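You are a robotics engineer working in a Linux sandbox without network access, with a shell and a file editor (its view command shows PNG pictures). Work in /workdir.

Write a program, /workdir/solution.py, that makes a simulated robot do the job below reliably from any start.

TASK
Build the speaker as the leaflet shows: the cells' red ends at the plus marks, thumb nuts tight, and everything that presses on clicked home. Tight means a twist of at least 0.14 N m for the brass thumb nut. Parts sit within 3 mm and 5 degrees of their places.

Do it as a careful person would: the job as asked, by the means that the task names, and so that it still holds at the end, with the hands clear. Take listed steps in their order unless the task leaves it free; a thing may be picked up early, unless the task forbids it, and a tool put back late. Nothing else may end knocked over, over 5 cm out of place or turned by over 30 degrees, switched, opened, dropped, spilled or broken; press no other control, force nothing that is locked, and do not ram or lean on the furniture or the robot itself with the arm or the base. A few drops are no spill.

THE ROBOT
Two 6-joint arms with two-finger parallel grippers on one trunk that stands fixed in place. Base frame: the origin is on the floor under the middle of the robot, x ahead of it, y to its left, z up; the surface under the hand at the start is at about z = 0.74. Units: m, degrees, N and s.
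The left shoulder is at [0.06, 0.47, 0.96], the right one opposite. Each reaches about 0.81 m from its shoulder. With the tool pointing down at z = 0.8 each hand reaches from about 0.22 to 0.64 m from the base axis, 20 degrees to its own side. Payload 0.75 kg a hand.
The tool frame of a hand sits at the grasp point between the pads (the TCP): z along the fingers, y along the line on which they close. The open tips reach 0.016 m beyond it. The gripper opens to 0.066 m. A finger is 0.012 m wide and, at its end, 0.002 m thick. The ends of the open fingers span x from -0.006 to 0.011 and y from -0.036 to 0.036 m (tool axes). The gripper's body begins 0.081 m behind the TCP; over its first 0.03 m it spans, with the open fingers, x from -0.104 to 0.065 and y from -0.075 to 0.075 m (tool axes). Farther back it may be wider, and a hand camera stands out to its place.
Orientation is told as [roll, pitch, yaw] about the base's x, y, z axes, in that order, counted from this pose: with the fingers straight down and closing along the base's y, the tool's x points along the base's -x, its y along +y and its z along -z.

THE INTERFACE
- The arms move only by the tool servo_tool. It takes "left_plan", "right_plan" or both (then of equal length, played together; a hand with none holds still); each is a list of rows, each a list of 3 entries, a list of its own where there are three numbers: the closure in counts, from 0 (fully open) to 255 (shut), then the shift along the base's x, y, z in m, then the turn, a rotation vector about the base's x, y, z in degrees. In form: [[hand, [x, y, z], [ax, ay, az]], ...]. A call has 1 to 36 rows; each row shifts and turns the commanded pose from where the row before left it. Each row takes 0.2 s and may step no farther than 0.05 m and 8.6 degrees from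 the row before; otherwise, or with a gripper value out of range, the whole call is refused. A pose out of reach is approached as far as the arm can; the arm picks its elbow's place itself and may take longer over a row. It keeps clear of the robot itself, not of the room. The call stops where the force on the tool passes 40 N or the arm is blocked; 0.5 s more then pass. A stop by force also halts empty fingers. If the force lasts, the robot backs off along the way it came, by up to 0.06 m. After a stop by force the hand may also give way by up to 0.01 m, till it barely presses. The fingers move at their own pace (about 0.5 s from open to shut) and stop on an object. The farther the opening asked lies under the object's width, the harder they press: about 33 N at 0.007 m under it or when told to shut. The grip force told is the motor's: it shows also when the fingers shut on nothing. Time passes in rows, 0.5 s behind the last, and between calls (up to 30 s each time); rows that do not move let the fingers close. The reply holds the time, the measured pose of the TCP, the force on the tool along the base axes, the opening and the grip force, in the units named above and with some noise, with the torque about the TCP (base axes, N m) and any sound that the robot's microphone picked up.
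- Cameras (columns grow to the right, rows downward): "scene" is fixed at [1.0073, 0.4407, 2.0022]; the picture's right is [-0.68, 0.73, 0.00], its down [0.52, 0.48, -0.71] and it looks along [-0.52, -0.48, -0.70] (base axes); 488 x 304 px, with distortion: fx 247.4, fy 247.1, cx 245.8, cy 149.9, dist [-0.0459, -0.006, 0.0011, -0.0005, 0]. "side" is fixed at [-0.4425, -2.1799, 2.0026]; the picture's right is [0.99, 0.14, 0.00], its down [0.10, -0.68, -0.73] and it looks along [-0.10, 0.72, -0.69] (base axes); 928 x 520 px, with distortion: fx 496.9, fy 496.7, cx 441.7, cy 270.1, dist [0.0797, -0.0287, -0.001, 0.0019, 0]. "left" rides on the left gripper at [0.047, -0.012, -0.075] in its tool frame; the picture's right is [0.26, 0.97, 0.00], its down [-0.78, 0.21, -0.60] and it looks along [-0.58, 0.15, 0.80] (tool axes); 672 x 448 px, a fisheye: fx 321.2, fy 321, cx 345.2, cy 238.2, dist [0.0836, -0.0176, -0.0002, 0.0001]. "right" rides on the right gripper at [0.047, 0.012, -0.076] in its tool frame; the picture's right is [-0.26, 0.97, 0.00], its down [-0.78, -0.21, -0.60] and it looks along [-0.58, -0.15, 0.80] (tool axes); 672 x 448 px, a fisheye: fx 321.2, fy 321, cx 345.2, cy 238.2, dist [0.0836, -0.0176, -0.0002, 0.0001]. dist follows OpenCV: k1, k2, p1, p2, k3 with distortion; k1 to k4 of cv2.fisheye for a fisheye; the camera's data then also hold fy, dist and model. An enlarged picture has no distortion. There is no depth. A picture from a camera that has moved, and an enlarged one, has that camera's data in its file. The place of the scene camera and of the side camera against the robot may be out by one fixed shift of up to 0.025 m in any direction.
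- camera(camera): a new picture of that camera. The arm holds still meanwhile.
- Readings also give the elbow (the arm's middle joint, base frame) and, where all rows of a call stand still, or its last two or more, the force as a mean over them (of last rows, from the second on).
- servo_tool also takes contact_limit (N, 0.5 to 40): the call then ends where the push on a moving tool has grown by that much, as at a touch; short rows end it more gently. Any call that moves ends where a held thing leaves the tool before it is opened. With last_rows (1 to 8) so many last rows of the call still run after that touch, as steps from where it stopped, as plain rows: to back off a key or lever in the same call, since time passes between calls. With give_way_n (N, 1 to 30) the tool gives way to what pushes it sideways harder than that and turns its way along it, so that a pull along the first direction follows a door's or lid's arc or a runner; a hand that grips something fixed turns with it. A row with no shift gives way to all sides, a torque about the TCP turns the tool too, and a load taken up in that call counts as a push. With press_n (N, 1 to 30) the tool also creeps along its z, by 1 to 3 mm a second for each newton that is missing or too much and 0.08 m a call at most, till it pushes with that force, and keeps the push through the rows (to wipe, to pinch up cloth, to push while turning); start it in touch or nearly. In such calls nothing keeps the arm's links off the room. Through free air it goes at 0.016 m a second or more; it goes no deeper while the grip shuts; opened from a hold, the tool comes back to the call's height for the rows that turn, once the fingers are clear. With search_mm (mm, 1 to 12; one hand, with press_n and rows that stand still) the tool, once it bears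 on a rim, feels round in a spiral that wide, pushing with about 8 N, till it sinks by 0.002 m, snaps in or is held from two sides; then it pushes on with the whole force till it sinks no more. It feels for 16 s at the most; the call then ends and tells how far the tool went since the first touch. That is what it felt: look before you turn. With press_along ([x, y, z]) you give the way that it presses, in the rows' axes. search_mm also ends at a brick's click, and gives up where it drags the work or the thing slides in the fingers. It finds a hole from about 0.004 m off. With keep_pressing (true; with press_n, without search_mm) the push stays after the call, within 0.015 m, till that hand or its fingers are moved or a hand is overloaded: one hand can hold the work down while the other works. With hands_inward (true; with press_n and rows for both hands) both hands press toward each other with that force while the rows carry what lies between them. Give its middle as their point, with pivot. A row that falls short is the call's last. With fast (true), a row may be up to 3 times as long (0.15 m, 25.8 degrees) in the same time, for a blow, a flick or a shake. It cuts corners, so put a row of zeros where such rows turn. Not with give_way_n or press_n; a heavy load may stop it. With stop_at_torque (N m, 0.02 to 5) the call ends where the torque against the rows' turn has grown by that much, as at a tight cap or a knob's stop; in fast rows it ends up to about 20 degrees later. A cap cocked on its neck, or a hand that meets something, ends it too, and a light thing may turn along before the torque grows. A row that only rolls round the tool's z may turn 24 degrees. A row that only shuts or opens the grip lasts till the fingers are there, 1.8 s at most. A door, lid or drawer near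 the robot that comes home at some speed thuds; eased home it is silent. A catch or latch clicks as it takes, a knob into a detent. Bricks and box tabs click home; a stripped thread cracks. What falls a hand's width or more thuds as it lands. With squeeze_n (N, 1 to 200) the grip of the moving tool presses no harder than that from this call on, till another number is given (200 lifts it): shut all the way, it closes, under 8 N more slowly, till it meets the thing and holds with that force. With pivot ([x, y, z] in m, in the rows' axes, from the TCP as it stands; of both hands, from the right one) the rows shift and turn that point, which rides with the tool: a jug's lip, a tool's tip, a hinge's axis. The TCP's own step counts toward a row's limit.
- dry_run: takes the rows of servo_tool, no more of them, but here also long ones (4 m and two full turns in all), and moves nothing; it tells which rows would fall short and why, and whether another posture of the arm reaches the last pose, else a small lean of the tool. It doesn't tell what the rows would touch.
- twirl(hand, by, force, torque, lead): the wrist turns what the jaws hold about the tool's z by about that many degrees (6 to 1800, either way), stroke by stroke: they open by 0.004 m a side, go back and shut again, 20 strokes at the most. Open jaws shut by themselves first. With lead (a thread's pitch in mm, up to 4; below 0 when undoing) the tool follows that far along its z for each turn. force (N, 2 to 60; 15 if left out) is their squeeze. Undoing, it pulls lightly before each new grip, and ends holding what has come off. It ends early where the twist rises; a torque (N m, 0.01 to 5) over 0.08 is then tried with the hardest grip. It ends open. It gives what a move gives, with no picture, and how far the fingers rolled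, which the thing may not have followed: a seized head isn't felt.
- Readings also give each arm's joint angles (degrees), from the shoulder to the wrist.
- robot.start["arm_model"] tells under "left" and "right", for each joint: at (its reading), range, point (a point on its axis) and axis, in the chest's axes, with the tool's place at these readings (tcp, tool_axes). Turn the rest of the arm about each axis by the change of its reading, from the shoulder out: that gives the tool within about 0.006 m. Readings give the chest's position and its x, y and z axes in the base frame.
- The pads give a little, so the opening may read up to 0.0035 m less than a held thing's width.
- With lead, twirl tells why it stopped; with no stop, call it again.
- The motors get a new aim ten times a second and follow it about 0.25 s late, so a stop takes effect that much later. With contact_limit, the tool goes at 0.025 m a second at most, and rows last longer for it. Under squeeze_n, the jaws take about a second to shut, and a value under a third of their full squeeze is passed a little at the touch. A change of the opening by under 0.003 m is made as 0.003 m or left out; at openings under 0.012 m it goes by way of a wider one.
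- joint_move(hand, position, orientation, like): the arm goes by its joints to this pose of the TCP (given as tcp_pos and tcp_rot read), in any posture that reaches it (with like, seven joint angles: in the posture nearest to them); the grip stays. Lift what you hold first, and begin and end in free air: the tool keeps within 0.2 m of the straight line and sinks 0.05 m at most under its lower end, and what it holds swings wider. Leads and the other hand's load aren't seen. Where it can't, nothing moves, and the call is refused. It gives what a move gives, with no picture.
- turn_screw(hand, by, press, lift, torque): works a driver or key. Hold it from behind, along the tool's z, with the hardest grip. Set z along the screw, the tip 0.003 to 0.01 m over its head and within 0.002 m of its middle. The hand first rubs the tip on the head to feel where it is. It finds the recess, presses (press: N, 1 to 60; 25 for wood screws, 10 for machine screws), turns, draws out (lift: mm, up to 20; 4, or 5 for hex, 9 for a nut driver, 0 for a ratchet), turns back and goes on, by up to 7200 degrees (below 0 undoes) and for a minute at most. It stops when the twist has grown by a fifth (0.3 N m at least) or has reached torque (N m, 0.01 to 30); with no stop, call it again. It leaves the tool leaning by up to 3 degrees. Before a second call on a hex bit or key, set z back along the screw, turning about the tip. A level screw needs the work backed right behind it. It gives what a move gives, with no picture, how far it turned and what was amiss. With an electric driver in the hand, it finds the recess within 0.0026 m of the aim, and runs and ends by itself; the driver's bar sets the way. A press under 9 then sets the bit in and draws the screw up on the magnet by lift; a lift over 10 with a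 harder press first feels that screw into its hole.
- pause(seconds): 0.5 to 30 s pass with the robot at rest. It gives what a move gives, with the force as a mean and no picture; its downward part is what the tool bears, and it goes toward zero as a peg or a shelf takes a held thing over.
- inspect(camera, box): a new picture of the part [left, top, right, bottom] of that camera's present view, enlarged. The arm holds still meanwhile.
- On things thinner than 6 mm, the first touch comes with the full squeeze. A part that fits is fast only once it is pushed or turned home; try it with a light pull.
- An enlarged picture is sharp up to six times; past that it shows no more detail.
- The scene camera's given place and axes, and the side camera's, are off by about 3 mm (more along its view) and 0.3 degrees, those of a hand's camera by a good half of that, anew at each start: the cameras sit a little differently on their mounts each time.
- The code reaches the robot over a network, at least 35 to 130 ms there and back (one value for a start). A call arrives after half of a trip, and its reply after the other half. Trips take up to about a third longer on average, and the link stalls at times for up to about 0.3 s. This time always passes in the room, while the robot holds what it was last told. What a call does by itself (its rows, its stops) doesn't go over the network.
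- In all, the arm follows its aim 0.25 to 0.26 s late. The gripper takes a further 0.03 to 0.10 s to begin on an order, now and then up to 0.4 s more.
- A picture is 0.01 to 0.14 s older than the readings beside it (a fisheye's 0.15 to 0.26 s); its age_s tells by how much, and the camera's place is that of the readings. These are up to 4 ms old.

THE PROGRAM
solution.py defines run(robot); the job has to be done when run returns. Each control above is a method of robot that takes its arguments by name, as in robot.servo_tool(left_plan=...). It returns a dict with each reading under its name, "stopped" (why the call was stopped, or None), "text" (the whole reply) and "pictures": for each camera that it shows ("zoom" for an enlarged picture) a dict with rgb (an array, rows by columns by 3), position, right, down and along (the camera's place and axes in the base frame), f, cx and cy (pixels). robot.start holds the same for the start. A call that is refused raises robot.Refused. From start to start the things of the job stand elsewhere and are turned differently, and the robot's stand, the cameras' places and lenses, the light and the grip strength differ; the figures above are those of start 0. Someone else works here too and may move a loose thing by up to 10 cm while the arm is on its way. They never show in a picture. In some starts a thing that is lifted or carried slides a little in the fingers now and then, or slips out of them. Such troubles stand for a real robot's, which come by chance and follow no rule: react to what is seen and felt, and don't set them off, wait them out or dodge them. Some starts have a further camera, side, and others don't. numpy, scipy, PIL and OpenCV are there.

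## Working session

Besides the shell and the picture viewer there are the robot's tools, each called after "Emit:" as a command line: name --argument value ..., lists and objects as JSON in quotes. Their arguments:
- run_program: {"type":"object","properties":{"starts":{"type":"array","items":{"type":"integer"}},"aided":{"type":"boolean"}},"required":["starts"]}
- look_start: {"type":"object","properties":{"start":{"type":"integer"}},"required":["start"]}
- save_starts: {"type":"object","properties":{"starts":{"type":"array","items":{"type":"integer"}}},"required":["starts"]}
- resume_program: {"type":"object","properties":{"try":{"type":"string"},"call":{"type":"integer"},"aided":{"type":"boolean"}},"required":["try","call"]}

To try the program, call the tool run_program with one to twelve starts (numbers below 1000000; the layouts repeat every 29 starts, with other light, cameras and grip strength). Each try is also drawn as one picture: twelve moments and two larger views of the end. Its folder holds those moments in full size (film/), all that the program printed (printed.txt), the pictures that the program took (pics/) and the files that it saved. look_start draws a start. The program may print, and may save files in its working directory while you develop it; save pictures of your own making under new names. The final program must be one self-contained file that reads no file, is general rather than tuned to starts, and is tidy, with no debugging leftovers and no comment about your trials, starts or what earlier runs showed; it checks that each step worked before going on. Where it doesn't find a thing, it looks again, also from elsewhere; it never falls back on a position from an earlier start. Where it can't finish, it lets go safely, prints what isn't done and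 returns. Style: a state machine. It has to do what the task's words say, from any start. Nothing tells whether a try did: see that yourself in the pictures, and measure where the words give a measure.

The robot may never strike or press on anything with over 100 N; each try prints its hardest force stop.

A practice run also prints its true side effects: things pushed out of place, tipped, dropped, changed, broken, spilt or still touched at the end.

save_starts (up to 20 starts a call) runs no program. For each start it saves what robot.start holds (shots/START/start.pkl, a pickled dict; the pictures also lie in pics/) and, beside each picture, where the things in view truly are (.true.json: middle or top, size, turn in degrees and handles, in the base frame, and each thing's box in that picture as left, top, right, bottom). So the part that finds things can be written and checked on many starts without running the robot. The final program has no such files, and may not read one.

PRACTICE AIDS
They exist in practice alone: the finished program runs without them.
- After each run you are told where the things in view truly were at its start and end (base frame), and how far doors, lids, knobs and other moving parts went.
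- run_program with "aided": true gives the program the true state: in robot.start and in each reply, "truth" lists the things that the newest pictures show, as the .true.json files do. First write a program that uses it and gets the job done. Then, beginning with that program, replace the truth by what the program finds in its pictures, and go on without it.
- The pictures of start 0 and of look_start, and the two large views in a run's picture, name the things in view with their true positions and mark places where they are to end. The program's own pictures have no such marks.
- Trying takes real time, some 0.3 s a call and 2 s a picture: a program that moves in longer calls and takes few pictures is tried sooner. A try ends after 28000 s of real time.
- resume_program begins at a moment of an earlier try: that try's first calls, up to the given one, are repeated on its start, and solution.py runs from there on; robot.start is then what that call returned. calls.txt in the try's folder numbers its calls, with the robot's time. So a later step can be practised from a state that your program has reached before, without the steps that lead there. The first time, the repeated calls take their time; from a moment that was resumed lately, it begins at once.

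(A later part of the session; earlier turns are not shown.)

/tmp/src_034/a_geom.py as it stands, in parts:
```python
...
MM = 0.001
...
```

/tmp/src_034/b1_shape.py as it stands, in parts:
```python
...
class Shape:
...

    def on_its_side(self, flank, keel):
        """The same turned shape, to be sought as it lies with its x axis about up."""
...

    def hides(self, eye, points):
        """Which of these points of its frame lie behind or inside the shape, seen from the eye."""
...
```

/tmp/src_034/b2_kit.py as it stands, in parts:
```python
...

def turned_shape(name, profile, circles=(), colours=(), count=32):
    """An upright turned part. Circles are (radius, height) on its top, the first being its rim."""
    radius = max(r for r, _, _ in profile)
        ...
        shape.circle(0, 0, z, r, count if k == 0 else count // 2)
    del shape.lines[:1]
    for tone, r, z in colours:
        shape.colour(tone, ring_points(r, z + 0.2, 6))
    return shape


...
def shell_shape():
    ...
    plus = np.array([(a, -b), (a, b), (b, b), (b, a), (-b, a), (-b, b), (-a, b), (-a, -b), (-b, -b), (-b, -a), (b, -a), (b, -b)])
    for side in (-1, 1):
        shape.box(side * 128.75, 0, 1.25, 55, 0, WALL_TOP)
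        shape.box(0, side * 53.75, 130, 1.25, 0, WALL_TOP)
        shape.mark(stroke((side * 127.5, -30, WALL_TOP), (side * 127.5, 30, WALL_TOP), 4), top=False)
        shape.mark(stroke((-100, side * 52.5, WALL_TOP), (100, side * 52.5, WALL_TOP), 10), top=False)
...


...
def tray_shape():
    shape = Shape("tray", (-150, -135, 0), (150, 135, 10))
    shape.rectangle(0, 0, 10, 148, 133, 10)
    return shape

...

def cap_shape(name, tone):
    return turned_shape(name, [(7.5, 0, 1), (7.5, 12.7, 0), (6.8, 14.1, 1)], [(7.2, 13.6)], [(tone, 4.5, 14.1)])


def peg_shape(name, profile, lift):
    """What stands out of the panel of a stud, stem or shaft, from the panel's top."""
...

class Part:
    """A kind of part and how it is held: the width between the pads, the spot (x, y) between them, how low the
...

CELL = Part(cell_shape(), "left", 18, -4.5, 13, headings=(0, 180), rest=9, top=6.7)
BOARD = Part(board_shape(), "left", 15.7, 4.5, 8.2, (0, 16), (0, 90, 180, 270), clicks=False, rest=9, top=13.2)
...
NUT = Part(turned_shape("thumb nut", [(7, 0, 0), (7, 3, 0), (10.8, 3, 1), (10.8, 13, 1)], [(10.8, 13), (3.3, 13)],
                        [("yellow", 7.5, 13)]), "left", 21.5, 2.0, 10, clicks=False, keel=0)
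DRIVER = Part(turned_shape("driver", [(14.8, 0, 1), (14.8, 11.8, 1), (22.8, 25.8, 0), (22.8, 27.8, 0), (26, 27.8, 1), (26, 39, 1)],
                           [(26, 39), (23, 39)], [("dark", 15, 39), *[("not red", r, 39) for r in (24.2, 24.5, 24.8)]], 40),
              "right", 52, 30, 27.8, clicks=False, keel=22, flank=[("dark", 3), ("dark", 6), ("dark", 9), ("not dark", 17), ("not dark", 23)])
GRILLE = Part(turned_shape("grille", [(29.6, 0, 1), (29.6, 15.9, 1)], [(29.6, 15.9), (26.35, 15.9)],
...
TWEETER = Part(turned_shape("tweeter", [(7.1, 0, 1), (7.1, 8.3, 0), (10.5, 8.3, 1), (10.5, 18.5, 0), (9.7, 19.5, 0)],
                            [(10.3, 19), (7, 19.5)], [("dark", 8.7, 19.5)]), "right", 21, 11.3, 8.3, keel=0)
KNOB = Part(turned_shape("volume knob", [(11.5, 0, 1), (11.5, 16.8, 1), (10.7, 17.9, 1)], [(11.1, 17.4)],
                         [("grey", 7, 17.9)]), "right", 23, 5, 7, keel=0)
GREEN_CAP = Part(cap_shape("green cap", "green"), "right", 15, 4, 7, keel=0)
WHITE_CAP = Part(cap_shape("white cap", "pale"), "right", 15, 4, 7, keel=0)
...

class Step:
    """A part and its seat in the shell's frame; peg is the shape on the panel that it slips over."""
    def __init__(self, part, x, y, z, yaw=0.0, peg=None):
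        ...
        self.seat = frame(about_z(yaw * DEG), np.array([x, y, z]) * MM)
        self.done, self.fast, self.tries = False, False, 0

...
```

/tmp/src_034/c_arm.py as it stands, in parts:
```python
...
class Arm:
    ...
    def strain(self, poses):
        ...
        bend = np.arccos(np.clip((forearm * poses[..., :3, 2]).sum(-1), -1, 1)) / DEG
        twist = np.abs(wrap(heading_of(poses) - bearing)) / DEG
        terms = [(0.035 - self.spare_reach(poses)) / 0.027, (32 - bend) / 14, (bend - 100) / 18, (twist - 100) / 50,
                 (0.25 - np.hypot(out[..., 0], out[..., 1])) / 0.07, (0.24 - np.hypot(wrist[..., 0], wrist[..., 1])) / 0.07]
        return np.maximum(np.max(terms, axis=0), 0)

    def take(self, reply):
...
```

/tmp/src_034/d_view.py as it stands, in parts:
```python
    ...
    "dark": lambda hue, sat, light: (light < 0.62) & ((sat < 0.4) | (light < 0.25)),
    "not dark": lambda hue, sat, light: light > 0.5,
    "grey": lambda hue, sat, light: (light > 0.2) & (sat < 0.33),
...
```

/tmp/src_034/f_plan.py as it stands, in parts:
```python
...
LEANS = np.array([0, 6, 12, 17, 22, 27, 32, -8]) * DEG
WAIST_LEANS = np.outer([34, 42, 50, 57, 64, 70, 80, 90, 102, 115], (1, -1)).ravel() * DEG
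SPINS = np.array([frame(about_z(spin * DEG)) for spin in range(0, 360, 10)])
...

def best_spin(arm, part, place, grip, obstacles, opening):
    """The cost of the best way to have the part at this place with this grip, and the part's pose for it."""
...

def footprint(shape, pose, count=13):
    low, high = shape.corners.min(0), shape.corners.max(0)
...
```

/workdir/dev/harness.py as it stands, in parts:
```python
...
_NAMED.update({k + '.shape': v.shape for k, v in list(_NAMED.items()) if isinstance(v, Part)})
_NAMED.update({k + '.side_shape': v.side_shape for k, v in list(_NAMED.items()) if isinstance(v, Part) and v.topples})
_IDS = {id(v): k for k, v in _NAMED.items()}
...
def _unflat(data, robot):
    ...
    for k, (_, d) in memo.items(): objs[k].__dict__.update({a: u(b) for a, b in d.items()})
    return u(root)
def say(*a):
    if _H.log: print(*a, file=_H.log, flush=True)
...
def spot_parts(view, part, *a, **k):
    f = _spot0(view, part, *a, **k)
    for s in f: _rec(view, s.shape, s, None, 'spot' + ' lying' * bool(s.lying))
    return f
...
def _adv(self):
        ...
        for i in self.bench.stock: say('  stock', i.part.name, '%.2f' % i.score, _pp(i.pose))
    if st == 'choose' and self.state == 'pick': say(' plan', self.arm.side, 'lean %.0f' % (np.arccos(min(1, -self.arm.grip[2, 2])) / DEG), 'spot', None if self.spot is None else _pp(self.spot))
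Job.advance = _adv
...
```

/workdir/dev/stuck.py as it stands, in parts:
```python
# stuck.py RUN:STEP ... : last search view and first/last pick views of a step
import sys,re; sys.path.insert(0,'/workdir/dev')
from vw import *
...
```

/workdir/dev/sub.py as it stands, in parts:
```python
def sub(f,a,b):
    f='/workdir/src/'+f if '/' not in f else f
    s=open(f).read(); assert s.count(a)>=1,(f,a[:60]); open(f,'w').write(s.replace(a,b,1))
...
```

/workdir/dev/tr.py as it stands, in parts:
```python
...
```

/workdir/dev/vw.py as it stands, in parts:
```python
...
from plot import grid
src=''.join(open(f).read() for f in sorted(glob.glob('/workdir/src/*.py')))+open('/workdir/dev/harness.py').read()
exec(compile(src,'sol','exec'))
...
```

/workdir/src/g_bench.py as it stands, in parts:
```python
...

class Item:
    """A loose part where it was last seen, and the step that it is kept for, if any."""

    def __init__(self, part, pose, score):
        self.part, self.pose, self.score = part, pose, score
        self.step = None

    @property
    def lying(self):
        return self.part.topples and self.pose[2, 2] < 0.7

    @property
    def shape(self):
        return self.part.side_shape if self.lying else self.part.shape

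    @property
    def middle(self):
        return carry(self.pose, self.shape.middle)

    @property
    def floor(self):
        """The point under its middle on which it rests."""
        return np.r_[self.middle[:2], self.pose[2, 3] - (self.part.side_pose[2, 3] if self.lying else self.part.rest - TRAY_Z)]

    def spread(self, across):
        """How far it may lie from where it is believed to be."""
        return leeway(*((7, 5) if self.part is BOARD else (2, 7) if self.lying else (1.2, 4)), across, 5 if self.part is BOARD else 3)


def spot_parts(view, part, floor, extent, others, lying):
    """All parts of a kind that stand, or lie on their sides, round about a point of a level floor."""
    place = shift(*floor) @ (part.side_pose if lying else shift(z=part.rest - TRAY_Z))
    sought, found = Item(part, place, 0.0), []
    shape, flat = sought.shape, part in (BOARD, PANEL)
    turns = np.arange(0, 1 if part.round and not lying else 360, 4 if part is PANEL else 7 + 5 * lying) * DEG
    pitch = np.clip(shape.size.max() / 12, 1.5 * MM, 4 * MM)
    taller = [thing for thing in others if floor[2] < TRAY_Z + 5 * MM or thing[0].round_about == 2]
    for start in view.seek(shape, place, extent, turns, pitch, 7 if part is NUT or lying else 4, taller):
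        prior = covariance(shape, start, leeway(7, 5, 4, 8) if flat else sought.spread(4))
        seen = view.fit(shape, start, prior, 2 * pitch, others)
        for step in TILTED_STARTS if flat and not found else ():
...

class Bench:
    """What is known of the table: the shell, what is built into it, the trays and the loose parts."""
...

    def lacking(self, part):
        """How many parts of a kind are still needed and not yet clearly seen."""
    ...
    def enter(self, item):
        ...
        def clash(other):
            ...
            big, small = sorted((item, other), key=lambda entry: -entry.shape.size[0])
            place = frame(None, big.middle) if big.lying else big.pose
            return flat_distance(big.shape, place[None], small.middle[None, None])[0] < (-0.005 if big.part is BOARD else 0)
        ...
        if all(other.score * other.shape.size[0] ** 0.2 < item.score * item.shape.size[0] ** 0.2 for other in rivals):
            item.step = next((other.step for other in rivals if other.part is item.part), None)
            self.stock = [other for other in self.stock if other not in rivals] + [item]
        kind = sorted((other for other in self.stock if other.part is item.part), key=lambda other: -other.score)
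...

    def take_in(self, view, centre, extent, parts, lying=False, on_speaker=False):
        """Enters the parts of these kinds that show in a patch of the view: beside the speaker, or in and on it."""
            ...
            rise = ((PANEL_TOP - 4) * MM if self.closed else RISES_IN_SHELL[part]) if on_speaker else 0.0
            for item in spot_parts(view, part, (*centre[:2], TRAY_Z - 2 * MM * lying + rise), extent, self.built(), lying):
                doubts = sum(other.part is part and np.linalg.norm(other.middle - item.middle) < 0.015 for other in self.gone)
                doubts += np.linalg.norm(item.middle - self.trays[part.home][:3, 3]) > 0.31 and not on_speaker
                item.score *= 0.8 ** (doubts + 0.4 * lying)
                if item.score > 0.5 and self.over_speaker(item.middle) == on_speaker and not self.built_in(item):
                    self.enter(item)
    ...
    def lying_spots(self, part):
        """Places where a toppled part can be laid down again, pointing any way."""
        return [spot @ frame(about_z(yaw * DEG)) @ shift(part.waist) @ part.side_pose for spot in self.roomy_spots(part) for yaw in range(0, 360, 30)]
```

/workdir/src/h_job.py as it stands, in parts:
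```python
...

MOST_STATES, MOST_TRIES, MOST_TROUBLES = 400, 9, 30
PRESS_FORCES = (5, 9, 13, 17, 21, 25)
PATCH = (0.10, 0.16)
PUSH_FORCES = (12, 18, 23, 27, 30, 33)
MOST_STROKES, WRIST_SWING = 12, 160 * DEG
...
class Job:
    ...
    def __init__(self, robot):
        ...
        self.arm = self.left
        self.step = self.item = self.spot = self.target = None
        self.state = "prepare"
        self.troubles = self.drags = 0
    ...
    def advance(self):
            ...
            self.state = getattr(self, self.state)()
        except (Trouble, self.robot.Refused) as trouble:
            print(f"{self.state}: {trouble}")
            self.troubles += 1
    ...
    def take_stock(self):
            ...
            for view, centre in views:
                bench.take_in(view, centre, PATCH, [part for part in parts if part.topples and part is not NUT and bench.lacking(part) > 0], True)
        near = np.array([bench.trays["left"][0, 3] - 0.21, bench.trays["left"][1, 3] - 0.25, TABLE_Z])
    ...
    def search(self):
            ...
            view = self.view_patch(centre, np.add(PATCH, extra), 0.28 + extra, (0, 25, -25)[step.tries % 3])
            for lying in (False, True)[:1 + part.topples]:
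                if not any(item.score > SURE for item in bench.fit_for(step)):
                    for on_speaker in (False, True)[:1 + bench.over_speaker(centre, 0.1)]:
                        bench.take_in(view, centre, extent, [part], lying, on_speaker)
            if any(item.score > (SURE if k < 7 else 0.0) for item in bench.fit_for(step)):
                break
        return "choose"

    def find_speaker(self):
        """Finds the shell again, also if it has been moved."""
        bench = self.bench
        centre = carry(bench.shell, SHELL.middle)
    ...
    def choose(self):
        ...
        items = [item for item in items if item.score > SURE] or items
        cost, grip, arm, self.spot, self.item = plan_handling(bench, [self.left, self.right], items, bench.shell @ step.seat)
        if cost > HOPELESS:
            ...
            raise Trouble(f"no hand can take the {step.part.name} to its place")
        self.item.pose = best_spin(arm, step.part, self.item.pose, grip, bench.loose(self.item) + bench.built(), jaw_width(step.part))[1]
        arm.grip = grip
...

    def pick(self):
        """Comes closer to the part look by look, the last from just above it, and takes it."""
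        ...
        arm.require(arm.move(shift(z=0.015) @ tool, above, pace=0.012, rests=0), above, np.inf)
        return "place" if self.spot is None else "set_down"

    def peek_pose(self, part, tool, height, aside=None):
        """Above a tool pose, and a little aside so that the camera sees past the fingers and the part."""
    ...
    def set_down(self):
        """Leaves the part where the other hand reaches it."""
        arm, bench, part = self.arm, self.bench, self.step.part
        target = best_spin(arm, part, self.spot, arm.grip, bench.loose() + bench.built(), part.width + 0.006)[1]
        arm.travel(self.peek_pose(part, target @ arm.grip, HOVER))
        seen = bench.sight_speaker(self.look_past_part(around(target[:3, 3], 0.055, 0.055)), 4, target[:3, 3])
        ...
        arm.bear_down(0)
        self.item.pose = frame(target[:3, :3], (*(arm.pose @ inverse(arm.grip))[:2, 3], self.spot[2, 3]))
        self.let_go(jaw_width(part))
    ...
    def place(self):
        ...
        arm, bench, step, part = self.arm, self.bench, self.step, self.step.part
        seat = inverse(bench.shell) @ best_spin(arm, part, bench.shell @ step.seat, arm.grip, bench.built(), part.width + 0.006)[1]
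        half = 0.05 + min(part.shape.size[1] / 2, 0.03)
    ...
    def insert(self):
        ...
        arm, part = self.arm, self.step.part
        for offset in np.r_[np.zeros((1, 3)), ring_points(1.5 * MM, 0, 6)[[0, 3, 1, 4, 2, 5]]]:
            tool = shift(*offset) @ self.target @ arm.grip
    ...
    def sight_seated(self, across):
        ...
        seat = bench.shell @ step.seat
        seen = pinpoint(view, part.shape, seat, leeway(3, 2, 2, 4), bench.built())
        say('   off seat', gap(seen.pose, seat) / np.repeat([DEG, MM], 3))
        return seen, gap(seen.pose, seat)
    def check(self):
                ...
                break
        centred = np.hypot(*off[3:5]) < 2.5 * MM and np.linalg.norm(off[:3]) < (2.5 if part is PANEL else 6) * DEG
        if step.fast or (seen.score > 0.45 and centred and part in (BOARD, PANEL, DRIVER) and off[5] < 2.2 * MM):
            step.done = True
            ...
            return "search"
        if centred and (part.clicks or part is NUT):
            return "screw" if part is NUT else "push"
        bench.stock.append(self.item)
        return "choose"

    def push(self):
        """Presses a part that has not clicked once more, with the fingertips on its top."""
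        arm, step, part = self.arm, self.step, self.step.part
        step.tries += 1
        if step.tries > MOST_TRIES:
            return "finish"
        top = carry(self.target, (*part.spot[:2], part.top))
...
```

View /tmp/a.png

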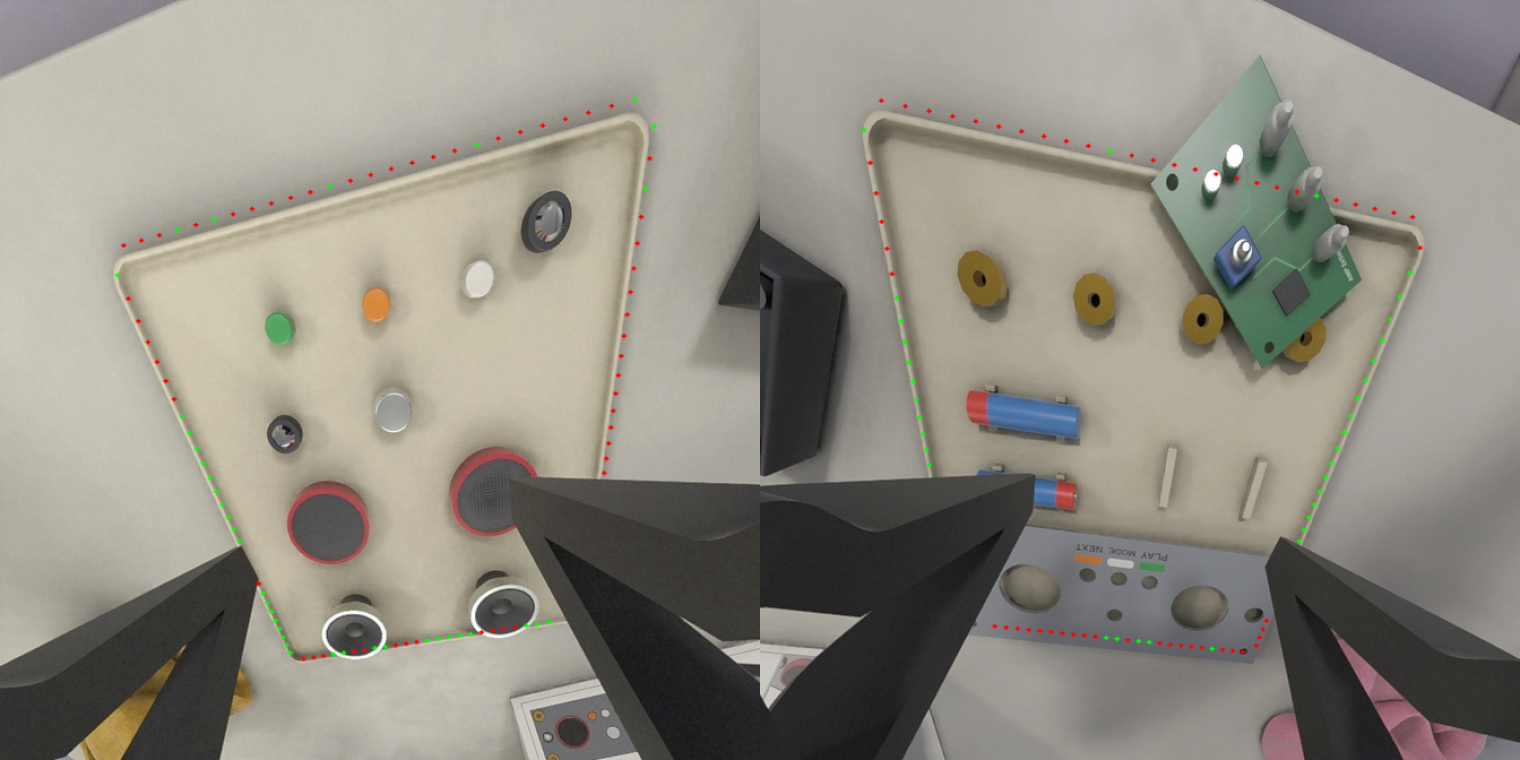

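```bash
cd /workdir; cat dev/sub.py; cat > /tmp/e1.py <<'E'
import sys; sys.path.insert(0,'/workdir/dev')
from sub import *
import os; os.chdir('/workdir')
S=lambda f,a,b: sub(f,a,b)
# shapes
block('b1_shape.py','    def on_its_side(self','    def hides(self','''    def toppled(self, keel, spots):
        """The same turned shape, to be sought by these spots (tone, points) as it rests with its axis at this slope;
        and its pose on the floor."""
        other, eye = copy.copy(self), self.middle + (np.cos(keel), 0, np.sin(keel))
        edges, profile = self.edges(eye), self.lathes[0][0]
        other.top_lines, other.spots = [edges[~self.hides(eye, edges[:, :3])] / (MM, MM, MM, 1, 1, 1)], []
        for tone, points in spots:
            other.colour(tone, points)
        height = (profile[:, 0] * np.cos(keel) - profile[:, 1] * np.sin(keel)).max() * MM
        return other, frame(turn((0, keel - np.pi / 2, 0)), UP * height)

''')
S('b2_kit.py','''def turned_shape(name, profile, circles=(), colours=(), count=32):
    """An upright turned part. Circles are (radius, height) on its top, the first being its rim."""''','''def turned_shape(name, profile, circles=(), colours=(), count=32, bore=None):
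    """An upright turned part. Circles are (radius, height) on its top, the first being its rim; bore is the radius
    of the hole in its underside."""''')
S('b2_kit.py','''    del shape.lines[:1]
''','''    del shape.lines[:1]
    if bore:
        shape.circle(0, 0, 0, bore, count // 2, top=False)
''')
S('b2_kit.py','''    shape.rectangle(0, 0, 10, 148, 133, 10)
''','''    for side in (-1, 1):
        shape.box(side * 148, 0, 4, 137, 0, 10)
        shape.box(0, side * 133, 152, 4, 0, 10)
''')
S('b2_kit.py','[(7.2, 13.6)], [(tone, 4.5, 14.1)])','[(7.2, 13.6)], [(tone, 4.5, 14.1)], bore=3.05)')
block('b2_kit.py','class Part:','CELL = Part','''STANDING, LYING, UPTURNED = range(3)


class Part:
    """A kind of part and how it is held: the width between the pads, the spot (x, y) between them, how low the
    fingertips go, and the headings of the hand. entry is its way from the first touch to its seat, rest how high it
    lies in its tray, top where the fingertips can press on it. If it can topple, keel is the slope of its axis then,
    flank the tones of its side at some heights, if they differ from its top's, and sole those of its underside at
    some radii."""

    def __init__(self, shape, home, width, tips, entry, spot=(0, 0), headings=(0,), clicks=True, rest=0, top=None,
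                 keel=0, flank=(), sole=()):
        self.shape, self.name, self.home, self.clicks = shape, shape.name, home, clicks
        self.width, self.entry, self.rest = width * MM, entry * MM, TRAY_Z + rest * MM
        self.spot, self.headings = np.array([*spot, tips]) * MM, np.array(headings) * DEG
        self.round, self.topples = shape.round_about == 2, bool(sole)
        self.top = shape.corners[:, 2].max() if top is None else top * MM
        self.postures = [(shape, shift(z=rest * MM))]
        if self.topples:
            radii, heights = shape.lathes[0][0][:, :2].T
            flank = flank or [(shape.spots[0][1], z) for z in np.linspace(0, heights[-1], 5)[1:-1]]
            self.postures += [
                shape.toppled(keel * DEG, [(tone, [(np.interp(z, heights, radii) + 0.2, y, z) for y in (-2, 2)]) for tone, z in flank]),
                shape.toppled(-np.pi / 2, [(tone, ring_points(radius, -0.2, 6)) for tone, radius in sole])]
            self.waist = heights[radii > radii.max() - 0.1].mean() * MM


def cap_part(name, tone):
    shape = turned_shape(name, [(7.5, 0, 1), (7.5, 12.7, 0), (6.8, 14.1, 1)], [(7.2, 13.6)], [(tone, 4.5, 14.1)], bore=3.05)
    return Part(shape, "right", 15, 4, 7, sole=[(tone, 5.5), ("hole", 1.2)])


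''')
block('b2_kit.py','def cap_shape','def peg_shape','')
S('b2_kit.py','''[("yellow", 7.5, 13)]), "left", 21.5, 2.0, 10, clicks=False, keel=0)''','''[("yellow", 7.5, 13)], bore=3.3), "left", 21.5, 2.0, 10, clicks=False, sole=[("yellow", 5.5)])''')
S('b2_kit.py','''"right", 52, 30, 27.8, clicks=False, keel=22, flank=[("dark", 3), ("dark", 6), ("dark", 9), ("not dark", 17), ("not dark", 23)])''','''"right", 52, 30, 27.8, clicks=False, keel=22, sole=[("dark", 9)],
              flank=[("dark", 3), ("dark", 6), ("dark", 9), ("not dark", 17), ("not dark", 23)])''')
S('b2_kit.py','"right", 21, 11.3, 8.3, keel=0)','"right", 21, 11.3, 8.3, sole=[("dark", 4)])')
S('b2_kit.py','''[("grey", 7, 17.9)]), "right", 23, 5, 7, keel=0)''','''[("grey", 7, 17.9)], bore=3.05), "right", 23, 5, 7, sole=[("grey", 7), ("hole", 1.2)])''')
block('b2_kit.py','GREEN_CAP = ','class Step','''GREEN_CAP, WHITE_CAP, ORANGE_CAP = cap_part("green cap", "green"), cap_part("white cap", "pale"), cap_part("orange cap", "orange")


''')
S('d_view.py','''    "not dark":''','''    "hole": lambda hue, sat, light: light < 0.5,
    "not dark":''')
# arm
S('c_arm.py','''        twist = np.abs(wrap(heading_of(poses) - bearing)) / DEG
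        terms = [(0.035 - self.spare_reach(poses)) / 0.027, (32 - bend) / 14, (bend - 100) / 18, (twist - 100) / 50,
''','''        twist = np.abs(wrap(heading_of(poses) - bearing)) / DEG
        aside = np.stack([-np.sin(bearing), np.cos(bearing), 0 * bearing], -1)
        roll = np.abs(np.arctan2(*((way * poses[..., :3, 2]).sum(-1) for way in (aside, np.cross(aside, forearm))))) / DEG
        terms = [(0.035 - self.spare_reach(poses)) / 0.027, (32 - bend) / 14, (bend - 100) / 18, (twist - 100) / 50, (roll - 70) / 35,
''')
# planning
S('f_plan.py','[34, 42, 50, 57, 64, 70, 80, 90, 102, 115]','[34, 42, 50, 57, 64, 70, 80, 90, 102, 115, 124, 132, 140, 148]')
block('f_plan.py','def best_spin','def footprint','''def likeness(tools, other, opening):
    """For each tool pose, from 1 if its fingers stand where those of the other do, down to 0 if well away."""
    marks = np.array([(3 * MM, side * opening / 2, z, 1) for z in (0, 16 * MM) for side in (-1, 1)]).T
    apart = np.min([np.square(tools @ marks - other @ marks[:, order]).sum(1).mean(1) for order in ([0, 1, 2, 3], [1, 0, 3, 2])], axis=0)
    return np.exp(-apart / 0.012 ** 2)


def best_spin(arm, part, place, grip, obstacles, taking, tried=()):
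    """The cost of the best way to take or leave the part at this place with this grip, and the part's pose for it.
    It shuns the tool poses that have been tried in vain."""
    poses = place @ SPINS[:None if part.round else 1]
    tools = poses @ grip
    strain = np.maximum(arm.strain(tools), arm.strain(shift(z=part.entry + 0.03) @ tools))
    twist = np.abs(wrap(heading_of(tools) - arm.bearing(tools[:, :3, 3])))
    tilt = np.abs(tools[:, 2, 1]) * part.round
    usable = (strain < 1) & (tilt < 0.45) & (tools[:, 2, 2] < -0.1)
    cost = np.where(usable, strain ** 2 + 0.15 * twist + 6 * tilt ** 2, np.inf)
    if usable.any():
        openings = (jaw_width(part), part.width + 4 * MM) if taking else (part.width + 6 * MM,)
        room = np.min([clearance(tools[usable], opening, obstacles) for opening in openings], axis=0) / MM
        cost[usable] += 1.5 * np.maximum(1 - room / 4, 0) ** 2 + 1.5 * np.maximum(-room, 0)
        cost += 3 * sum(likeness(tools, other, openings[0]) for other in tried)
    best = int(np.argmin(cost))
    return cost[best], poses[best]


def upright_grips(part):
    return [grip_pose(part.spot, heading, lean) for lean in LEANS for heading in part.headings]


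def cramped_grips(part):
    """Grips on a cell that lies close to something: nearer an end, or rolled about its axis."""
    return [frame(turn((roll * DEG, 0, 0))) @ grip_pose(part.spot + (x * MM, 0, 0), heading, lean * DEG)
            for x in (0, -21, 21) for roll in (0, -13, 13, -25, 25) for heading in part.headings for lean in (0, 22)]


def waist_grips(part):
    """Grips aslant on the waist: the hand leans one way to take the part, and the other way to leave it turned over."""
    return [tool_pose(UP * part.waist, 0.0, lean) @ shift(-3 * MM, 0, -12 * MM) for lean in WAIST_LEANS]


def grip_costs(arms, part, place, grips, obstacles, taking, tried=()):
    """For each arm and grip, the cost of taking the part at a place, or of leaving it there."""
    def cost(arm, grip):
        value, pose = best_spin(arm, part, place, grip, obstacles, taking, tried)
        lean = np.arccos(min(-(pose @ grip if part.round else grip)[2, 2], 1.0))
        return value + taking * 0.6 * (lean / (20 * DEG)) ** 2

    return np.array([[cost(arm, grip) for grip in grips] for arm in arms])


def plan_handling(bench, arms, items, target):
    """The best way to bring one of the items to the target: (cost, grip, arm, spots, item). Where there are spots,
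    the part is first put down on one of them, to be taken anew."""
    part, upright = items[0].part, upright_grips(items[0].part)

    def cheapest(item, grips, ways):
        onward = np.array([cost for cost, _ in ways])
        costs = grip_costs(arms, part, item.pose, grips, bench.in_the_way(item), True, item.tried) + onward
        way, arm, grip = np.unravel_index(np.argmin(costs), costs.shape)
        spots = [ways[k][1] for k in np.argsort(onward[:, arm, grip]) if ways[k][1] is not None and onward[k, arm, grip] < HOPELESS]
        return costs.min(), grips[grip], arms[arm], [] if ways[way][1] is None else spots, item

    def relays(spots, grips, next_grips, ways):
        return [(grip_costs(arms, part, spot, grips, bench.in_the_way(), False) + RELAY_COST
                 + cheapest(Item(part, spot, 1.0), next_grips, ways)[0], spot) for spot in spots]

    def plan_by(grips, ways, among):
        return min((cheapest(item, grips, ways) for item in among), key=lambda plan: plan[0])

    seating = grip_costs(arms, part, target, upright, bench.built(), False)
    seating[:, 1:] += HOPELESS * (part is NUT)
    direct, standing = [(seating, None)], [item for item in items if item.posture == STANDING]
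    if not standing:
        waist = waist_grips(part)
        ways = relays(bench.resting_spots(part), waist, upright, direct) or [(np.full((len(arms), len(waist)), np.inf), None)]
        return plan_by(waist, ways + relays(bench.lying_spots(part), waist, waist, ways), items)
    plan = plan_by(upright, direct, standing)
    if plan[0] > RELAY_COST + 0.5 and part is not PANEL:
        plan = plan_by(upright, direct + relays(bench.resting_spots(part), upright, upright, direct), standing)
    if plan[0] > RELAY_COST + 2 and part is CELL:
        ways = relays(bench.resting_spots(part), cramped_grips(part), upright, direct)
        plan = min(plan, plan_by(cramped_grips(part), ways, standing), key=lambda plan: plan[0]) if ways else plan
    return plan


''')
# bench
block('g_bench.py','class Item:','class Bench','''class Item:
    """A loose part where it was last seen, the step that it is kept for, if any, and the tool poses tried on it."""

    def __init__(self, part, pose, score):
        self.part, self.pose, self.score = part, pose, score
        self.step, self.tried = None, []

    @property
    def posture(self):
        return int(self.pose[2, 2] < 0.7) + int(self.pose[2, 2] < -0.7) if self.part.topples else STANDING

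    @property
    def shape(self):
        return self.part.postures[self.posture][0]

    @property
    def middle(self):
        return carry(self.pose, self.shape.middle)

    @property
    def floor(self):
        """The point under its middle on which it rests."""
        return np.r_[self.middle[:2], self.pose[2, 3] - self.part.postures[self.posture][1][2, 3]]

    def spread(self, across):
        """How far it may lie from where it is believed to be."""
        if self.part is BOARD:
            return leeway(7, 5, across, 5)
        return leeway(*((2, 7) if self.posture == LYING else (1.2, 4)), across, 3)


def rocked(view, shape, seen, others):
    """Refits a flat part that may lean on something, tilting it this way and that as long as the fit gains."""
    for _ in range(4):
        if not 0.2 < seen.score < 0.8:
            break
        starts = [nudge(seen.pose, step) for step in TILTED_STARTS]
        best = max((view.fit(shape, start, covariance(shape, start, leeway(7, 5, 4, 8)), 8 * MM, others) for start in starts),
                   key=lambda sighting: sighting.score)
        if best.score < seen.score + 0.02:
            break
        seen = best
    return seen


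def spot_parts(view, part, floor, extent, others, posture):
    """All parts of a kind that rest in this posture round about a point of a level floor."""
    shape, place = part.postures[posture][0], shift(*floor) @ part.postures[posture][1]
    lying, flat, found = posture == LYING, part in (BOARD, PANEL), []
    turns = np.arange(0, 1 if part.round and not lying else 360, 4 if part is PANEL else 7 + 5 * lying) * DEG
    pitch = np.clip(shape.size.max() / 12, 1.5 * MM, 4 * MM)
    taller = [thing for thing in others if floor[2] < TRAY_Z + 5 * MM or thing[0].round_about == 2]
    for start in view.seek(shape, place, extent, turns, pitch, 7 if part is NUT or lying else 4, taller):
        prior = covariance(shape, start, leeway(7, 5, 4, 8) if flat else Item(part, start, 0.0).spread(4))
        seen = view.fit(shape, start, prior, 2 * pitch, others)
        if flat and not found:
            seen = rocked(view, shape, seen, others)
        if seen.score > FOUND and seen.shown > 0.45 and view.shows(carry(seen.pose, shape.middle)[None], others)[0]:
            found.append(Item(part, seen.pose, seen.score))
    return found


''')
S('g_bench.py','''    def lacking(self''','''    def in_the_way(self, but=None):
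        return self.loose(but) + self.built() + [(TRAY, tray) for tray in self.trays.values()]

    def lacking(self''')
S('g_bench.py','frame(None, big.middle) if big.lying else big.pose','frame(None, big.middle) if big.posture == LYING else big.pose')
S('g_bench.py','''            item.step = next((other.step for other in rivals if other.part is item.part), None)
''','''            item.step, item.tried = next(((other.step, other.tried) for other in rivals if other.part is item.part), (None, []))
''')
S('g_bench.py','parts, lying=False, on_speaker=False)','parts, posture=STANDING, on_speaker=False)')
S('g_bench.py','TRAY_Z - 2 * MM * lying + rise), extent, self.built(), lying):','TRAY_Z - 2 * MM * (posture != STANDING) + rise), extent, self.built(), posture):')
S('g_bench.py','''(doubts + 0.4 * lying)
                if item.score > 0.5 and self.over_speaker(item.middle) == on_speaker and not self.built_in(item):''','''(doubts + 0.4 * (posture != STANDING))
                on_table = self.table_edge is None or item.middle[0] > self.table_edge + 4 * MM
                if item.score > 0.5 and on_table and self.over_speaker(item.middle) == on_speaker and not self.built_in(item):''')
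S('g_bench.py','''        return [spot @ frame(about_z(yaw * DEG)) @ shift(part.waist) @ part.side_pose for spot in self.roomy_spots(part) for yaw in range(0, 360, 30)]''','''        return [spot @ frame(about_z(yaw * DEG)) @ shift(part.waist) @ part.postures[LYING][1]
                for spot in self.roomy_spots(part) for yaw in range(0, 360, 30)]''')
# job
S('h_job.py','MOST_STATES, MOST_TRIES, MOST_TROUBLES = 400, 9, 30','MOST_STATES, MOST_TRIES, MOST_TROUBLES = 600, 14, 40')
S('h_job.py','''        self.step = self.item = self.spot = self.target = None
''','''        self.step = self.item = self.target = None
        self.spots = []
''')
S('h_job.py','except (Trouble, self.robot.Refused) as trouble:\n            print(f"{self.state}','except (Trouble, self.robot.Refused, np.linalg.LinAlgError) as trouble:\n            print(f"{self.state}')
S('h_job.py','''[part for part in parts if part.topples and part is not NUT and bench.lacking(part) > 0], True)''','''[part for part in parts if part.topples and part is not NUT and bench.lacking(part) > 0], LYING)''')
S('h_job.py','''            for lying in (False, True)[:1 + part.topples]:''','''            for posture in range(len(part.postures)):''')
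S('h_job.py','[part], lying, on_speaker)','[part], posture, on_speaker)')
S('h_job.py','''                break
        return "choose"

    def find_speaker''','''                return "choose"
        step.tries += 2
        return "choose"

    def find_speaker''')
S('h_job.py','cost, grip, arm, self.spot, self.item =','cost, grip, arm, self.spots, self.item =')
S('h_job.py','grip, bench.loose(self.item) + bench.built(), jaw_width(step.part))[1]','grip, bench.in_the_way(self.item), True, self.item.tried)[1]')
block('h_job.py','    def pick(self','    def peek_pose','''    def posture_of(self, view, item, seen):
        """The item as the view shows it, if that is in another posture than was thought."""
        part, others = item.part, self.bench.built()
        rivals = [rival for posture in range(len(part.postures)) if seen.score < 0.8 or posture == UPTURNED
                  for rival in spot_parts(view, part, item.floor, 0.7 * part.shape.size[:2], others, posture)
                  if np.linalg.norm((rival.middle - item.middle)[:2]) < 0.8 * part.width]
        rival = max(rivals, key=lambda rival: rival.score + POSTURE_BIAS[rival.posture], default=None)
        differs = rival and rival.pose[:3, 2] @ item.pose[:3, 2] < 0.9
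        return rival if differs and rival.score + POSTURE_BIAS[rival.posture] > seen.score + POSTURE_BIAS[item.posture] + 0.05 else None

    def pick(self):
        """Comes closer to the part look by look, the last from just above it, and takes it."""
        arm, item, part = self.arm, self.item, self.item.part
        arm.set_opening(jaw_width(part))
        depth = carry(item.pose, part.shape.corners)[:, 2].max() - carry(item.pose @ arm.grip, FINGER_POINTS)[:, 2].min() + 4 * MM
        across, close, tried = 5, False, item.tried
        for _ in range(4):
            before, item.tried = item.pose, [*tried, item.pose @ arm.grip]
            if close:
                self.hover_over(item.pose @ arm.grip, depth)
            else:
                arm.travel(self.peek_pose(part, item.pose @ arm.grip, max(HOVER, depth + 0.015)))
            view = self.eye.look(carry(item.pose, part.shape.corners + np.sign(part.shape.corners - part.shape.middle) * 0.015))
            seen = pinpoint(view, item.shape, item.pose, item.spread(across), self.bench.loose(item))
            if part in (BOARD, PANEL) and seen.score < 0.65:
                seen = rocked(view, part.shape, seen, self.bench.loose(item))
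            rival = part.topples and across > 2 and self.posture_of(view, item, seen)
            if rival:
                item.pose, item.score, item.tried = rival.pose, rival.score, []
                return "choose"
            if seen.score < (0.3 if close else 0.45):
                self.bench.strike(item)
                return "search"
            moved = np.linalg.norm(carry(before, part.spot) - carry(seen.pose, part.spot))
            if close and moved < 3 * MM:
                break
            item.pose, across, close = seen.pose, 2, moved < 5 * MM or across == 2
        tool = item.pose @ arm.grip
        self.close_on(tool, part.width)
        self.bench.stock.remove(item)
        arm.heard.clear()
        arm.grip, item.tried = inverse(item.pose) @ arm.pose, []
        arm.grip, arm.load = arm.grip @ shift(y=carry(inverse(arm.grip), part.spot * (1, 1, 0))[1]), part
        above = arm.within_reach(shift(z=HOVER) @ tool)
        arm.require(arm.move(shift(z=0.015) @ tool, above, pace=0.012, rests=0), above, np.inf)
        return "set_down" if self.spots else "place"

''')
S('h_job.py','PATCH = (0.10, 0.16)','PATCH = (0.10, 0.16)\nPOSTURE_BIAS = {STANDING: 0.0, LYING: -0.05, UPTURNED: 0.08}')
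S('h_job.py','''        """Leaves the part where the other hand reaches it."""
        arm, bench, part = self.arm, self.bench, self.step.part
        target = best_spin(arm, part, self.spot, arm.grip, bench.loose() + bench.built(), part.width + 0.006)[1]
''','''        """Leaves the part where it can be taken anew, by the other hand or in another grip."""
        arm, bench, part, spot = self.arm, self.bench, self.step.part, self.spots[0]
        self.spots = self.spots[1:] + [spot]
        target = best_spin(arm, part, spot, arm.grip, bench.in_the_way(), False)[1]
''')
S('h_job.py','self.spot[2, 3]))','spot[2, 3]))')
S('h_job.py','arm.grip, bench.built(), part.width + 0.006)[1]','arm.grip, bench.built(), False)[1]')
S('h_job.py','"place" if self.spot is None else "set_down"\n\n    def finish','"set_down" if self.spots else "place"\n\n    def finish')
S('h_job.py','''        for offset in np.r_[np.zeros((1, 3)), ring_points(1.5 * MM, 0, 6)[[0, 3, 1, 4, 2, 5]]]:''','''        for offset in np.r_[np.zeros((1, 3)), ring_points(1.5 * MM, 0, 6)[[3, 0, 4, 2, 5, 1]]]:''')
S('h_job.py','''        seen = pinpoint(view, part.shape, seat, leeway(3, 2, 2, 4), bench.built())
''','''        seen = Sighting(seat)
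        for rise in np.array([0, 0.5, 1]) * part.entry:
            if seen.score < 0.7:
                other = pinpoint(view, part.shape, shift(z=rise) @ seat, leeway(3, 2, 2, 4), bench.built())
                seen = max(seen, other, key=lambda sighting: sighting.score)
''')
S('h_job.py','''        centred = np.hypot(*off[3:5]) < 2.5 * MM and np.linalg.norm(off[:3]) < (2.5 if part is PANEL else 6) * DEG
''','''        most_tilt = 2.5 if part is PANEL else 14 if part.round and part.clicks and step.pushes < 2 else 6
        centred = np.hypot(*off[3:5]) < 2.5 * MM and np.linalg.norm(off[:3]) < most_tilt * DEG
''')
S('h_job.py','''        if centred and (part.clicks or part is NUT):
            return "screw" if part is NUT else "push"
''','''        if centred and part is NUT:
            return "screw"
        if centred and part.clicks and step.pushes < 3:
            return "push"
        step.pushes = 0
''')
block('h_job.py','    def push(self','        above = shift(z=8 * MM)','''    def push(self):
        """Presses a part that has not clicked once more, with the fingertips on its top; if it is cocked, on its high side."""
        arm, step, part = self.arm, self.step, self.step.part
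        step.tries, step.pushes = step.tries + 1, step.pushes + 1
        if step.tries > MOST_TRIES:
            return "finish"
        cocked = part.round and self.target[2, 2] < np.cos(5 * DEG)
        aside = unit(self.target[2, :2]) * 0.35 * part.width if cocked else part.spot[:2]
        tool = grip_pose(carry(self.target, (*aside, part.top)), heading_of(arm.pose), np.arccos(min(-arm.pose[2, 2], 1.0)))
        arm.set_opening(4 * MM if cocked else part.width - 6 * MM)
''')
S('b2_kit.py','self.done, self.fast, self.tries = False, False, 0','self.done = self.fast = False\n        self.tries = self.pushes = 0')
# harness
h=open('dev/harness.py').read()
h=h.replace("_NAMED.update({k + '.side_shape': v.side_shape for k, v in list(_NAMED.items()) if isinstance(v, Part) and v.topples})","_NAMED.update({k + n: v.postures[i][0] for k, v in list(_NAMED.items()) if isinstance(v, Part) and v.topples for i, n in ((1, '.side_shape'), (2, '.sole_shape'))})")
h=h.replace("'spot' + ' lying' * bool(s.lying)","'spot' + ('', ' lying', ' upturned')[s.posture]")
h=h.replace("None if self.spot is None else _pp(self.spot)","_pp(self.spots[0]) if self.spots else None")
h=h.replace("    return u(root)\n","    for o in objs.values():\n        for n, a, d in (('Item', 'tried', []), ('Step', 'pushes', 0), ('Job', 'spots', [] if getattr(o, 'spot', None) is None else [o.spot])):\n            if type(o).__name__ == n and a not in o.__dict__: setattr(o, a, d)\n    return u(root)\n")
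open('dev/harness.py','w').write(h)
E
python3 /tmp/e1.py && grep -n "lying\|self.spot\b\|side_pose" src/*.py | cut -c1-170; sed -n 1,82p src/a_geom.py | grep -A3 "def unit\|def nudge"
```

```text
def sub(f,a,b):
    f='/workdir/src/'+f if '/' not in f else f
    s=open(f).read(); assert s.count(a)>=1,(f,a[:60]); open(f,'w').write(s.replace(a,b,1))
def block(f,start,end,new):
    f='/workdir/src/'+f if '/' not in f else f
    s=open(f).read(); i=s.index(start); j=s.index(end,i+1) if end else len(s); open(f,'w').write(s[:i]+new+s[j:])
src/b2_kit.py:170:        self.spot, self.headings = np.array([*spot, tips]) * MM, np.array(headings) * DEG
src/f_plan.py:122:        return plan_by(waist, ways + relays(bench.lying_spots(part), waist, waist, ways), items)
src/g_bench.py:61:    lying, flat, found = posture == LYING, part in (BOARD, PANEL), []
src/g_bench.py:62:    turns = np.arange(0, 1 if part.round and not lying else 360, 4 if part is PANEL else 7 + 5 * lying) * DEG
src/g_bench.py:65:    for start in view.seek(shape, place, extent, turns, pitch, 7 if part is NUT or lying else 4, taller):
src/g_bench.py:247:    def lying_spots(self, part):
def unit(v):
    v = np.asarray(v, float)
    return v / np.maximum(np.linalg.norm(v, axis=-1, keepdims=True), 1e-12)

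--
def nudge(pose, step):
    """Turns (first three) a pose about its origin and shifts it (last three), in the outer axes."""
    return frame(turn(step[:3]) @ pose[:3, :3], pose[:3, 3] + step[3:])
```

```bash
cd /workdir; sed -i 's/6)\[\[3, 0, 4, 2, 5, 1\]\]\]/6)[[0, 3, 1, 4, 2, 5]]]/' src/h_job.py; cat > /tmp/t13.py <<'E'
import sys,glob,time; sys.path.insert(0,'/workdir/dev')
from vw import *
print=_print0
runs=sys.argv[1:]
PARTS={id(s):p for p in (NUT,DRIVER,TWEETER,KNOB,GREEN_CAP,WHITE_CAP,ORANGE_CAP) for s,_ in p.postures}
res={}
for run in runs:
    V=load(run); prev=None
    for r in V:
        first=r['state']=='pick' and prev!='pick'; prev=r['state']
        if not first or not r['fits']: continue
        f=r['fits'][0]; sh=_NAMED[f['shape']]
        if id(sh) not in PARTS: continue
        part=PARTS[id(sh)]; v=view(r); item=Item(part,f['pose'],f['score'])
        seen=pinpoint(v,item.shape,f['guess'],item.spread(5))
        t0=time.time()
        up=[x for x in spot_parts(v,part,item.floor,.7*part.shape.size[:2],[],UPTURNED) if np.linalg.norm((x.middle-item.middle)[:2])<.8*part.width]
        u=max([x.score for x in up],default=0)
        tr=[t.get('tilt') for t in r['truth'] if np.linalg.norm(np.array(t['centre'])-item.middle)<.022]
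        res.setdefault(part.name,[]).append((seen.score,u))
        if u+.03>seen.score-.08 or any(t and t>120 for t in tr): print(run,r['n'],part.name,'posture',item.posture,'%.2f up %.2f'%(seen.score,u),'truth tilt',tr,'%.1fs'%(time.time()-t0))
for k,x in res.items():
    x=np.array(x); print(k,len(x),'seen pct',np.percentile(x[:,0],[5,50]),'up pct',np.percentile(x[:,1],[50,90,100]))
E
timeout 560 python3 /tmp/t13.py 034_start{6,16,34,37,42,44} 032_start{29,32,40} > /tmp/o1 & timeout 560 python3 /tmp/t13.py 034_start{46,52,59,68} 032_start{47,49,50,52} > /tmp/o2; wait; cat /tmp/o1 /tmp/o2
```

```text
034_start16 81 thumb nut posture 0 0.06 up 0.00 truth tilt [] 0.2s
034_start34 157 green cap posture 0 0.74 up 0.99 truth tilt [180] 0.1s
034_start34 163 green cap posture 1 0.57 up 0.96 truth tilt [180] 0.1s
034_start37 68 thumb nut posture 0 0.00 up 0.00 truth tilt [] 0.2s
034_start37 79 thumb nut posture 0 1.00 up 0.00 truth tilt [180] 0.1s
034_start37 92 thumb nut posture 0 0.87 up 0.82 truth tilt [] 0.1s
034_start37 95 thumb nut posture 0 0.80 up 0.80 truth tilt [180] 0.1s
032_start29 79 thumb nut posture 0 0.00 up 0.00 truth tilt [] 0.2s
032_start32 146 tweeter posture 1 0.63 up 0.60 truth tilt [91] 0.1s
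032_start32 149 tweeter posture 1 0.05 up 0.00 truth tilt [] 0.1s
032_start32 151 tweeter posture 0 0.51 up 0.57 truth tilt [91] 0.1s
thumb nut 64 seen pct [0.66 0.99] up pct [0.   0.65 0.82]
driver 17 seen pct [0.71 0.98] up pct [0. 0. 0.]
tweeter 25 seen pct [0.49 0.98] up pct [0.63 0.71 0.78]
volume knob 10 seen pct [0.48 0.9 ] up pct [0.64 0.67 0.73]
green cap 9 seen pct [0.64 0.89] up pct [0.69 0.96 0.99]
white cap 6 seen pct [0.8  0.86] up pct [0.59 0.61 0.62]
orange cap 6 seen pct [0.86 0.89] up pct [0.64 0.65 0.66]
034_start46 157 tweeter posture 1 0.06 up 0.00 truth tilt [] 0.1s
034_start46 177 white cap posture 0 0.11 up 0.00 truth tilt [] 0.1s
034_start52 94 thumb nut posture 0 0.03 up 0.00 truth tilt [] 0.2s
032_start52 98 thumb nut posture 1 0.06 up 0.00 truth tilt [] 0.1s
032_start52 100 thumb nut posture 1 0.04 up 0.00 truth tilt [] 0.2s
032_start52 106 thumb nut posture 1 0.05 up 0.00 truth tilt [] 0.1s
032_start52 108 thumb nut posture 1 0.08 up 0.00 truth tilt [] 0.1s
thumb nut 61 seen pct [0.06 1.  ] up pct [0.   0.64 0.67]
driver 20 seen pct [0.85 0.97] up pct [0. 0. 0.]
tweeter 21 seen pct [0.44 0.98] up pct [0.59 0.7  0.73]
green cap 8 seen pct [0.86 0.89] up pct [0.61 0.66 0.68]
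white cap 9 seen pct [0.37 0.84] up pct [0.58 0.61 0.62]
orange cap 9 seen pct [0.87 0.89] up pct [0.63 0.65 0.67]
volume knob 8 seen pct [0.84 0.89] up pct [0.29 0.65 0.68]
```

```bash
cd /workdir; python3 dev/tr.py 034_start37 nut "range(66,104)"; timeout 100 python3 dev/vw.py 034_start37 "[78,79,80,92,93,95,96,97]" 380 4 nofit
```

```text
66 check [(417, 341, 750, 97.0, 0), (426, 284, 750, 99.0, 0), (366, 121, 802, 76.0, 0)]
68 pick [(417, 341, 750, 97.0, 0), (453, 234, 750, 99.0, 0), (366, 121, 802, 76.0, 0)]
69 search [(409, 399, 750, 99.0, 0), (417, 341, 750, 97.0, 0), (453, 234, 750, 99.0, 0), (366, 121, 802, 76.0, 0)]
70 pick [(417, 341, 750, 97.0, 0), (453, 234, 750, 99.0, 0), (366, 121, 802, 76.0, 0)]
72 search [(409, 399, 750, 99.0, 0), (429, 368, 750, -132.0, 180), (453, 234, 750, 99.0, 0), (366, 121, 802, 76.0, 0)]
73 pick [(429, 368, 750, -132.0, 180), (453, 234, 750, 99.0, 0), (366, 121, 802, 76.0, 0)]
75 place [(429, 368, 750, -132.0, 180), (457, 118, 834, 88.0, 0), (366, 121, 802, 76.0, 0)]
76 place [(429, 368, 750, -132.0, 180), (446, 124, 812, 89.0, 1), (366, 121, 802, 76.0, 0)]
77 check [(429, 368, 750, -132.0, 180), (448, 123, 802, 86.0, 0), (366, 121, 802, 76.0, 0)]
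79 pick [(409, 399, 750, 99.0, 0), (429, 368, 750, -132.0, 180), (448, 123, 802, 86.0, 0), (366, 121, 802, 76.0, 0)]
81 set_down [(378, -4, 840, 50.0, 0), (429, 368, 750, -132.0, 180), (448, 123, 802, 86.0, 0), (366, 121, 802, 76.0, 0)]
82 pick [(369, 4, 796, 51.0, 0), (429, 368, 750, -132.0, 180), (448, 123, 802, 86.0, 0), (366, 121, 802, 76.0, 0)]
84 place [(378, -105, 837, 52.0, 1), (429, 368, 750, -132.0, 180), (448, 123, 802, 86.0, 0), (366, 121, 802, 76.0, 0)]
85 place [(369, -115, 816, 51.0, 1), (429, 368, 750, -132.0, 180), (448, 123, 802, 86.0, 0), (366, 121, 802, 76.0, 0)]
86 recover [(409, -13, 948, 53.0, 9), (429, 368, 750, -132.0, 180), (448, 123, 802, 86.0, 0), (366, 121, 802, 76.0, 0)]
87 place [(378, -105, 842, 51.0, 1), (429, 368, 750, -132.0, 180), (448, 123, 802, 86.0, 0), (366, 121, 802, 76.0, 0)]
88 place [(373, -115, 817, 51.0, 0), (429, 368, 750, -132.0, 180), (448, 123, 802, 86.0, 0), (366, 121, 802, 76.0, 0)]
89 check [(371, -113, 802, 52.0, 0), (429, 368, 750, -132.0, 180), (447, 123, 802, 86.0, 0), (365, 121, 802, 76.0, 0)]
91 search [(429, 368, 750, -132.0, 180), (447, 123, 802, 86.0, 0), (365, 121, 802, 76.0, 0)]
94 set_down [(376, -5, 842, -161.0, 179), (447, 123, 802, 86.0, 0), (365, 121, 802, 76.0, 0)]
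95 pick [(368, 5, 796, -161.0, 180), (447, 123, 802, 86.0, 0), (365, 121, 802, 76.0, 0)]
97 place [(371, -113, 802, 52.0, 0), (458, -103, 841, -171.0, 179), (447, 123, 802, 86.0, 0), (365, 121, 802, 76.0, 0)]
98 place [(371, -113, 802, 52.0, 0), (451, -112, 818, -171.0, 180), (447, 123, 802, 86.0, 0), (365, 121, 802, 76.0, 0)]
99 check [(453, -111, 796, -171.0, 180), (447, 123, 802, 86.0, 0), (365, 121, 802, 76.0, 0)]
```

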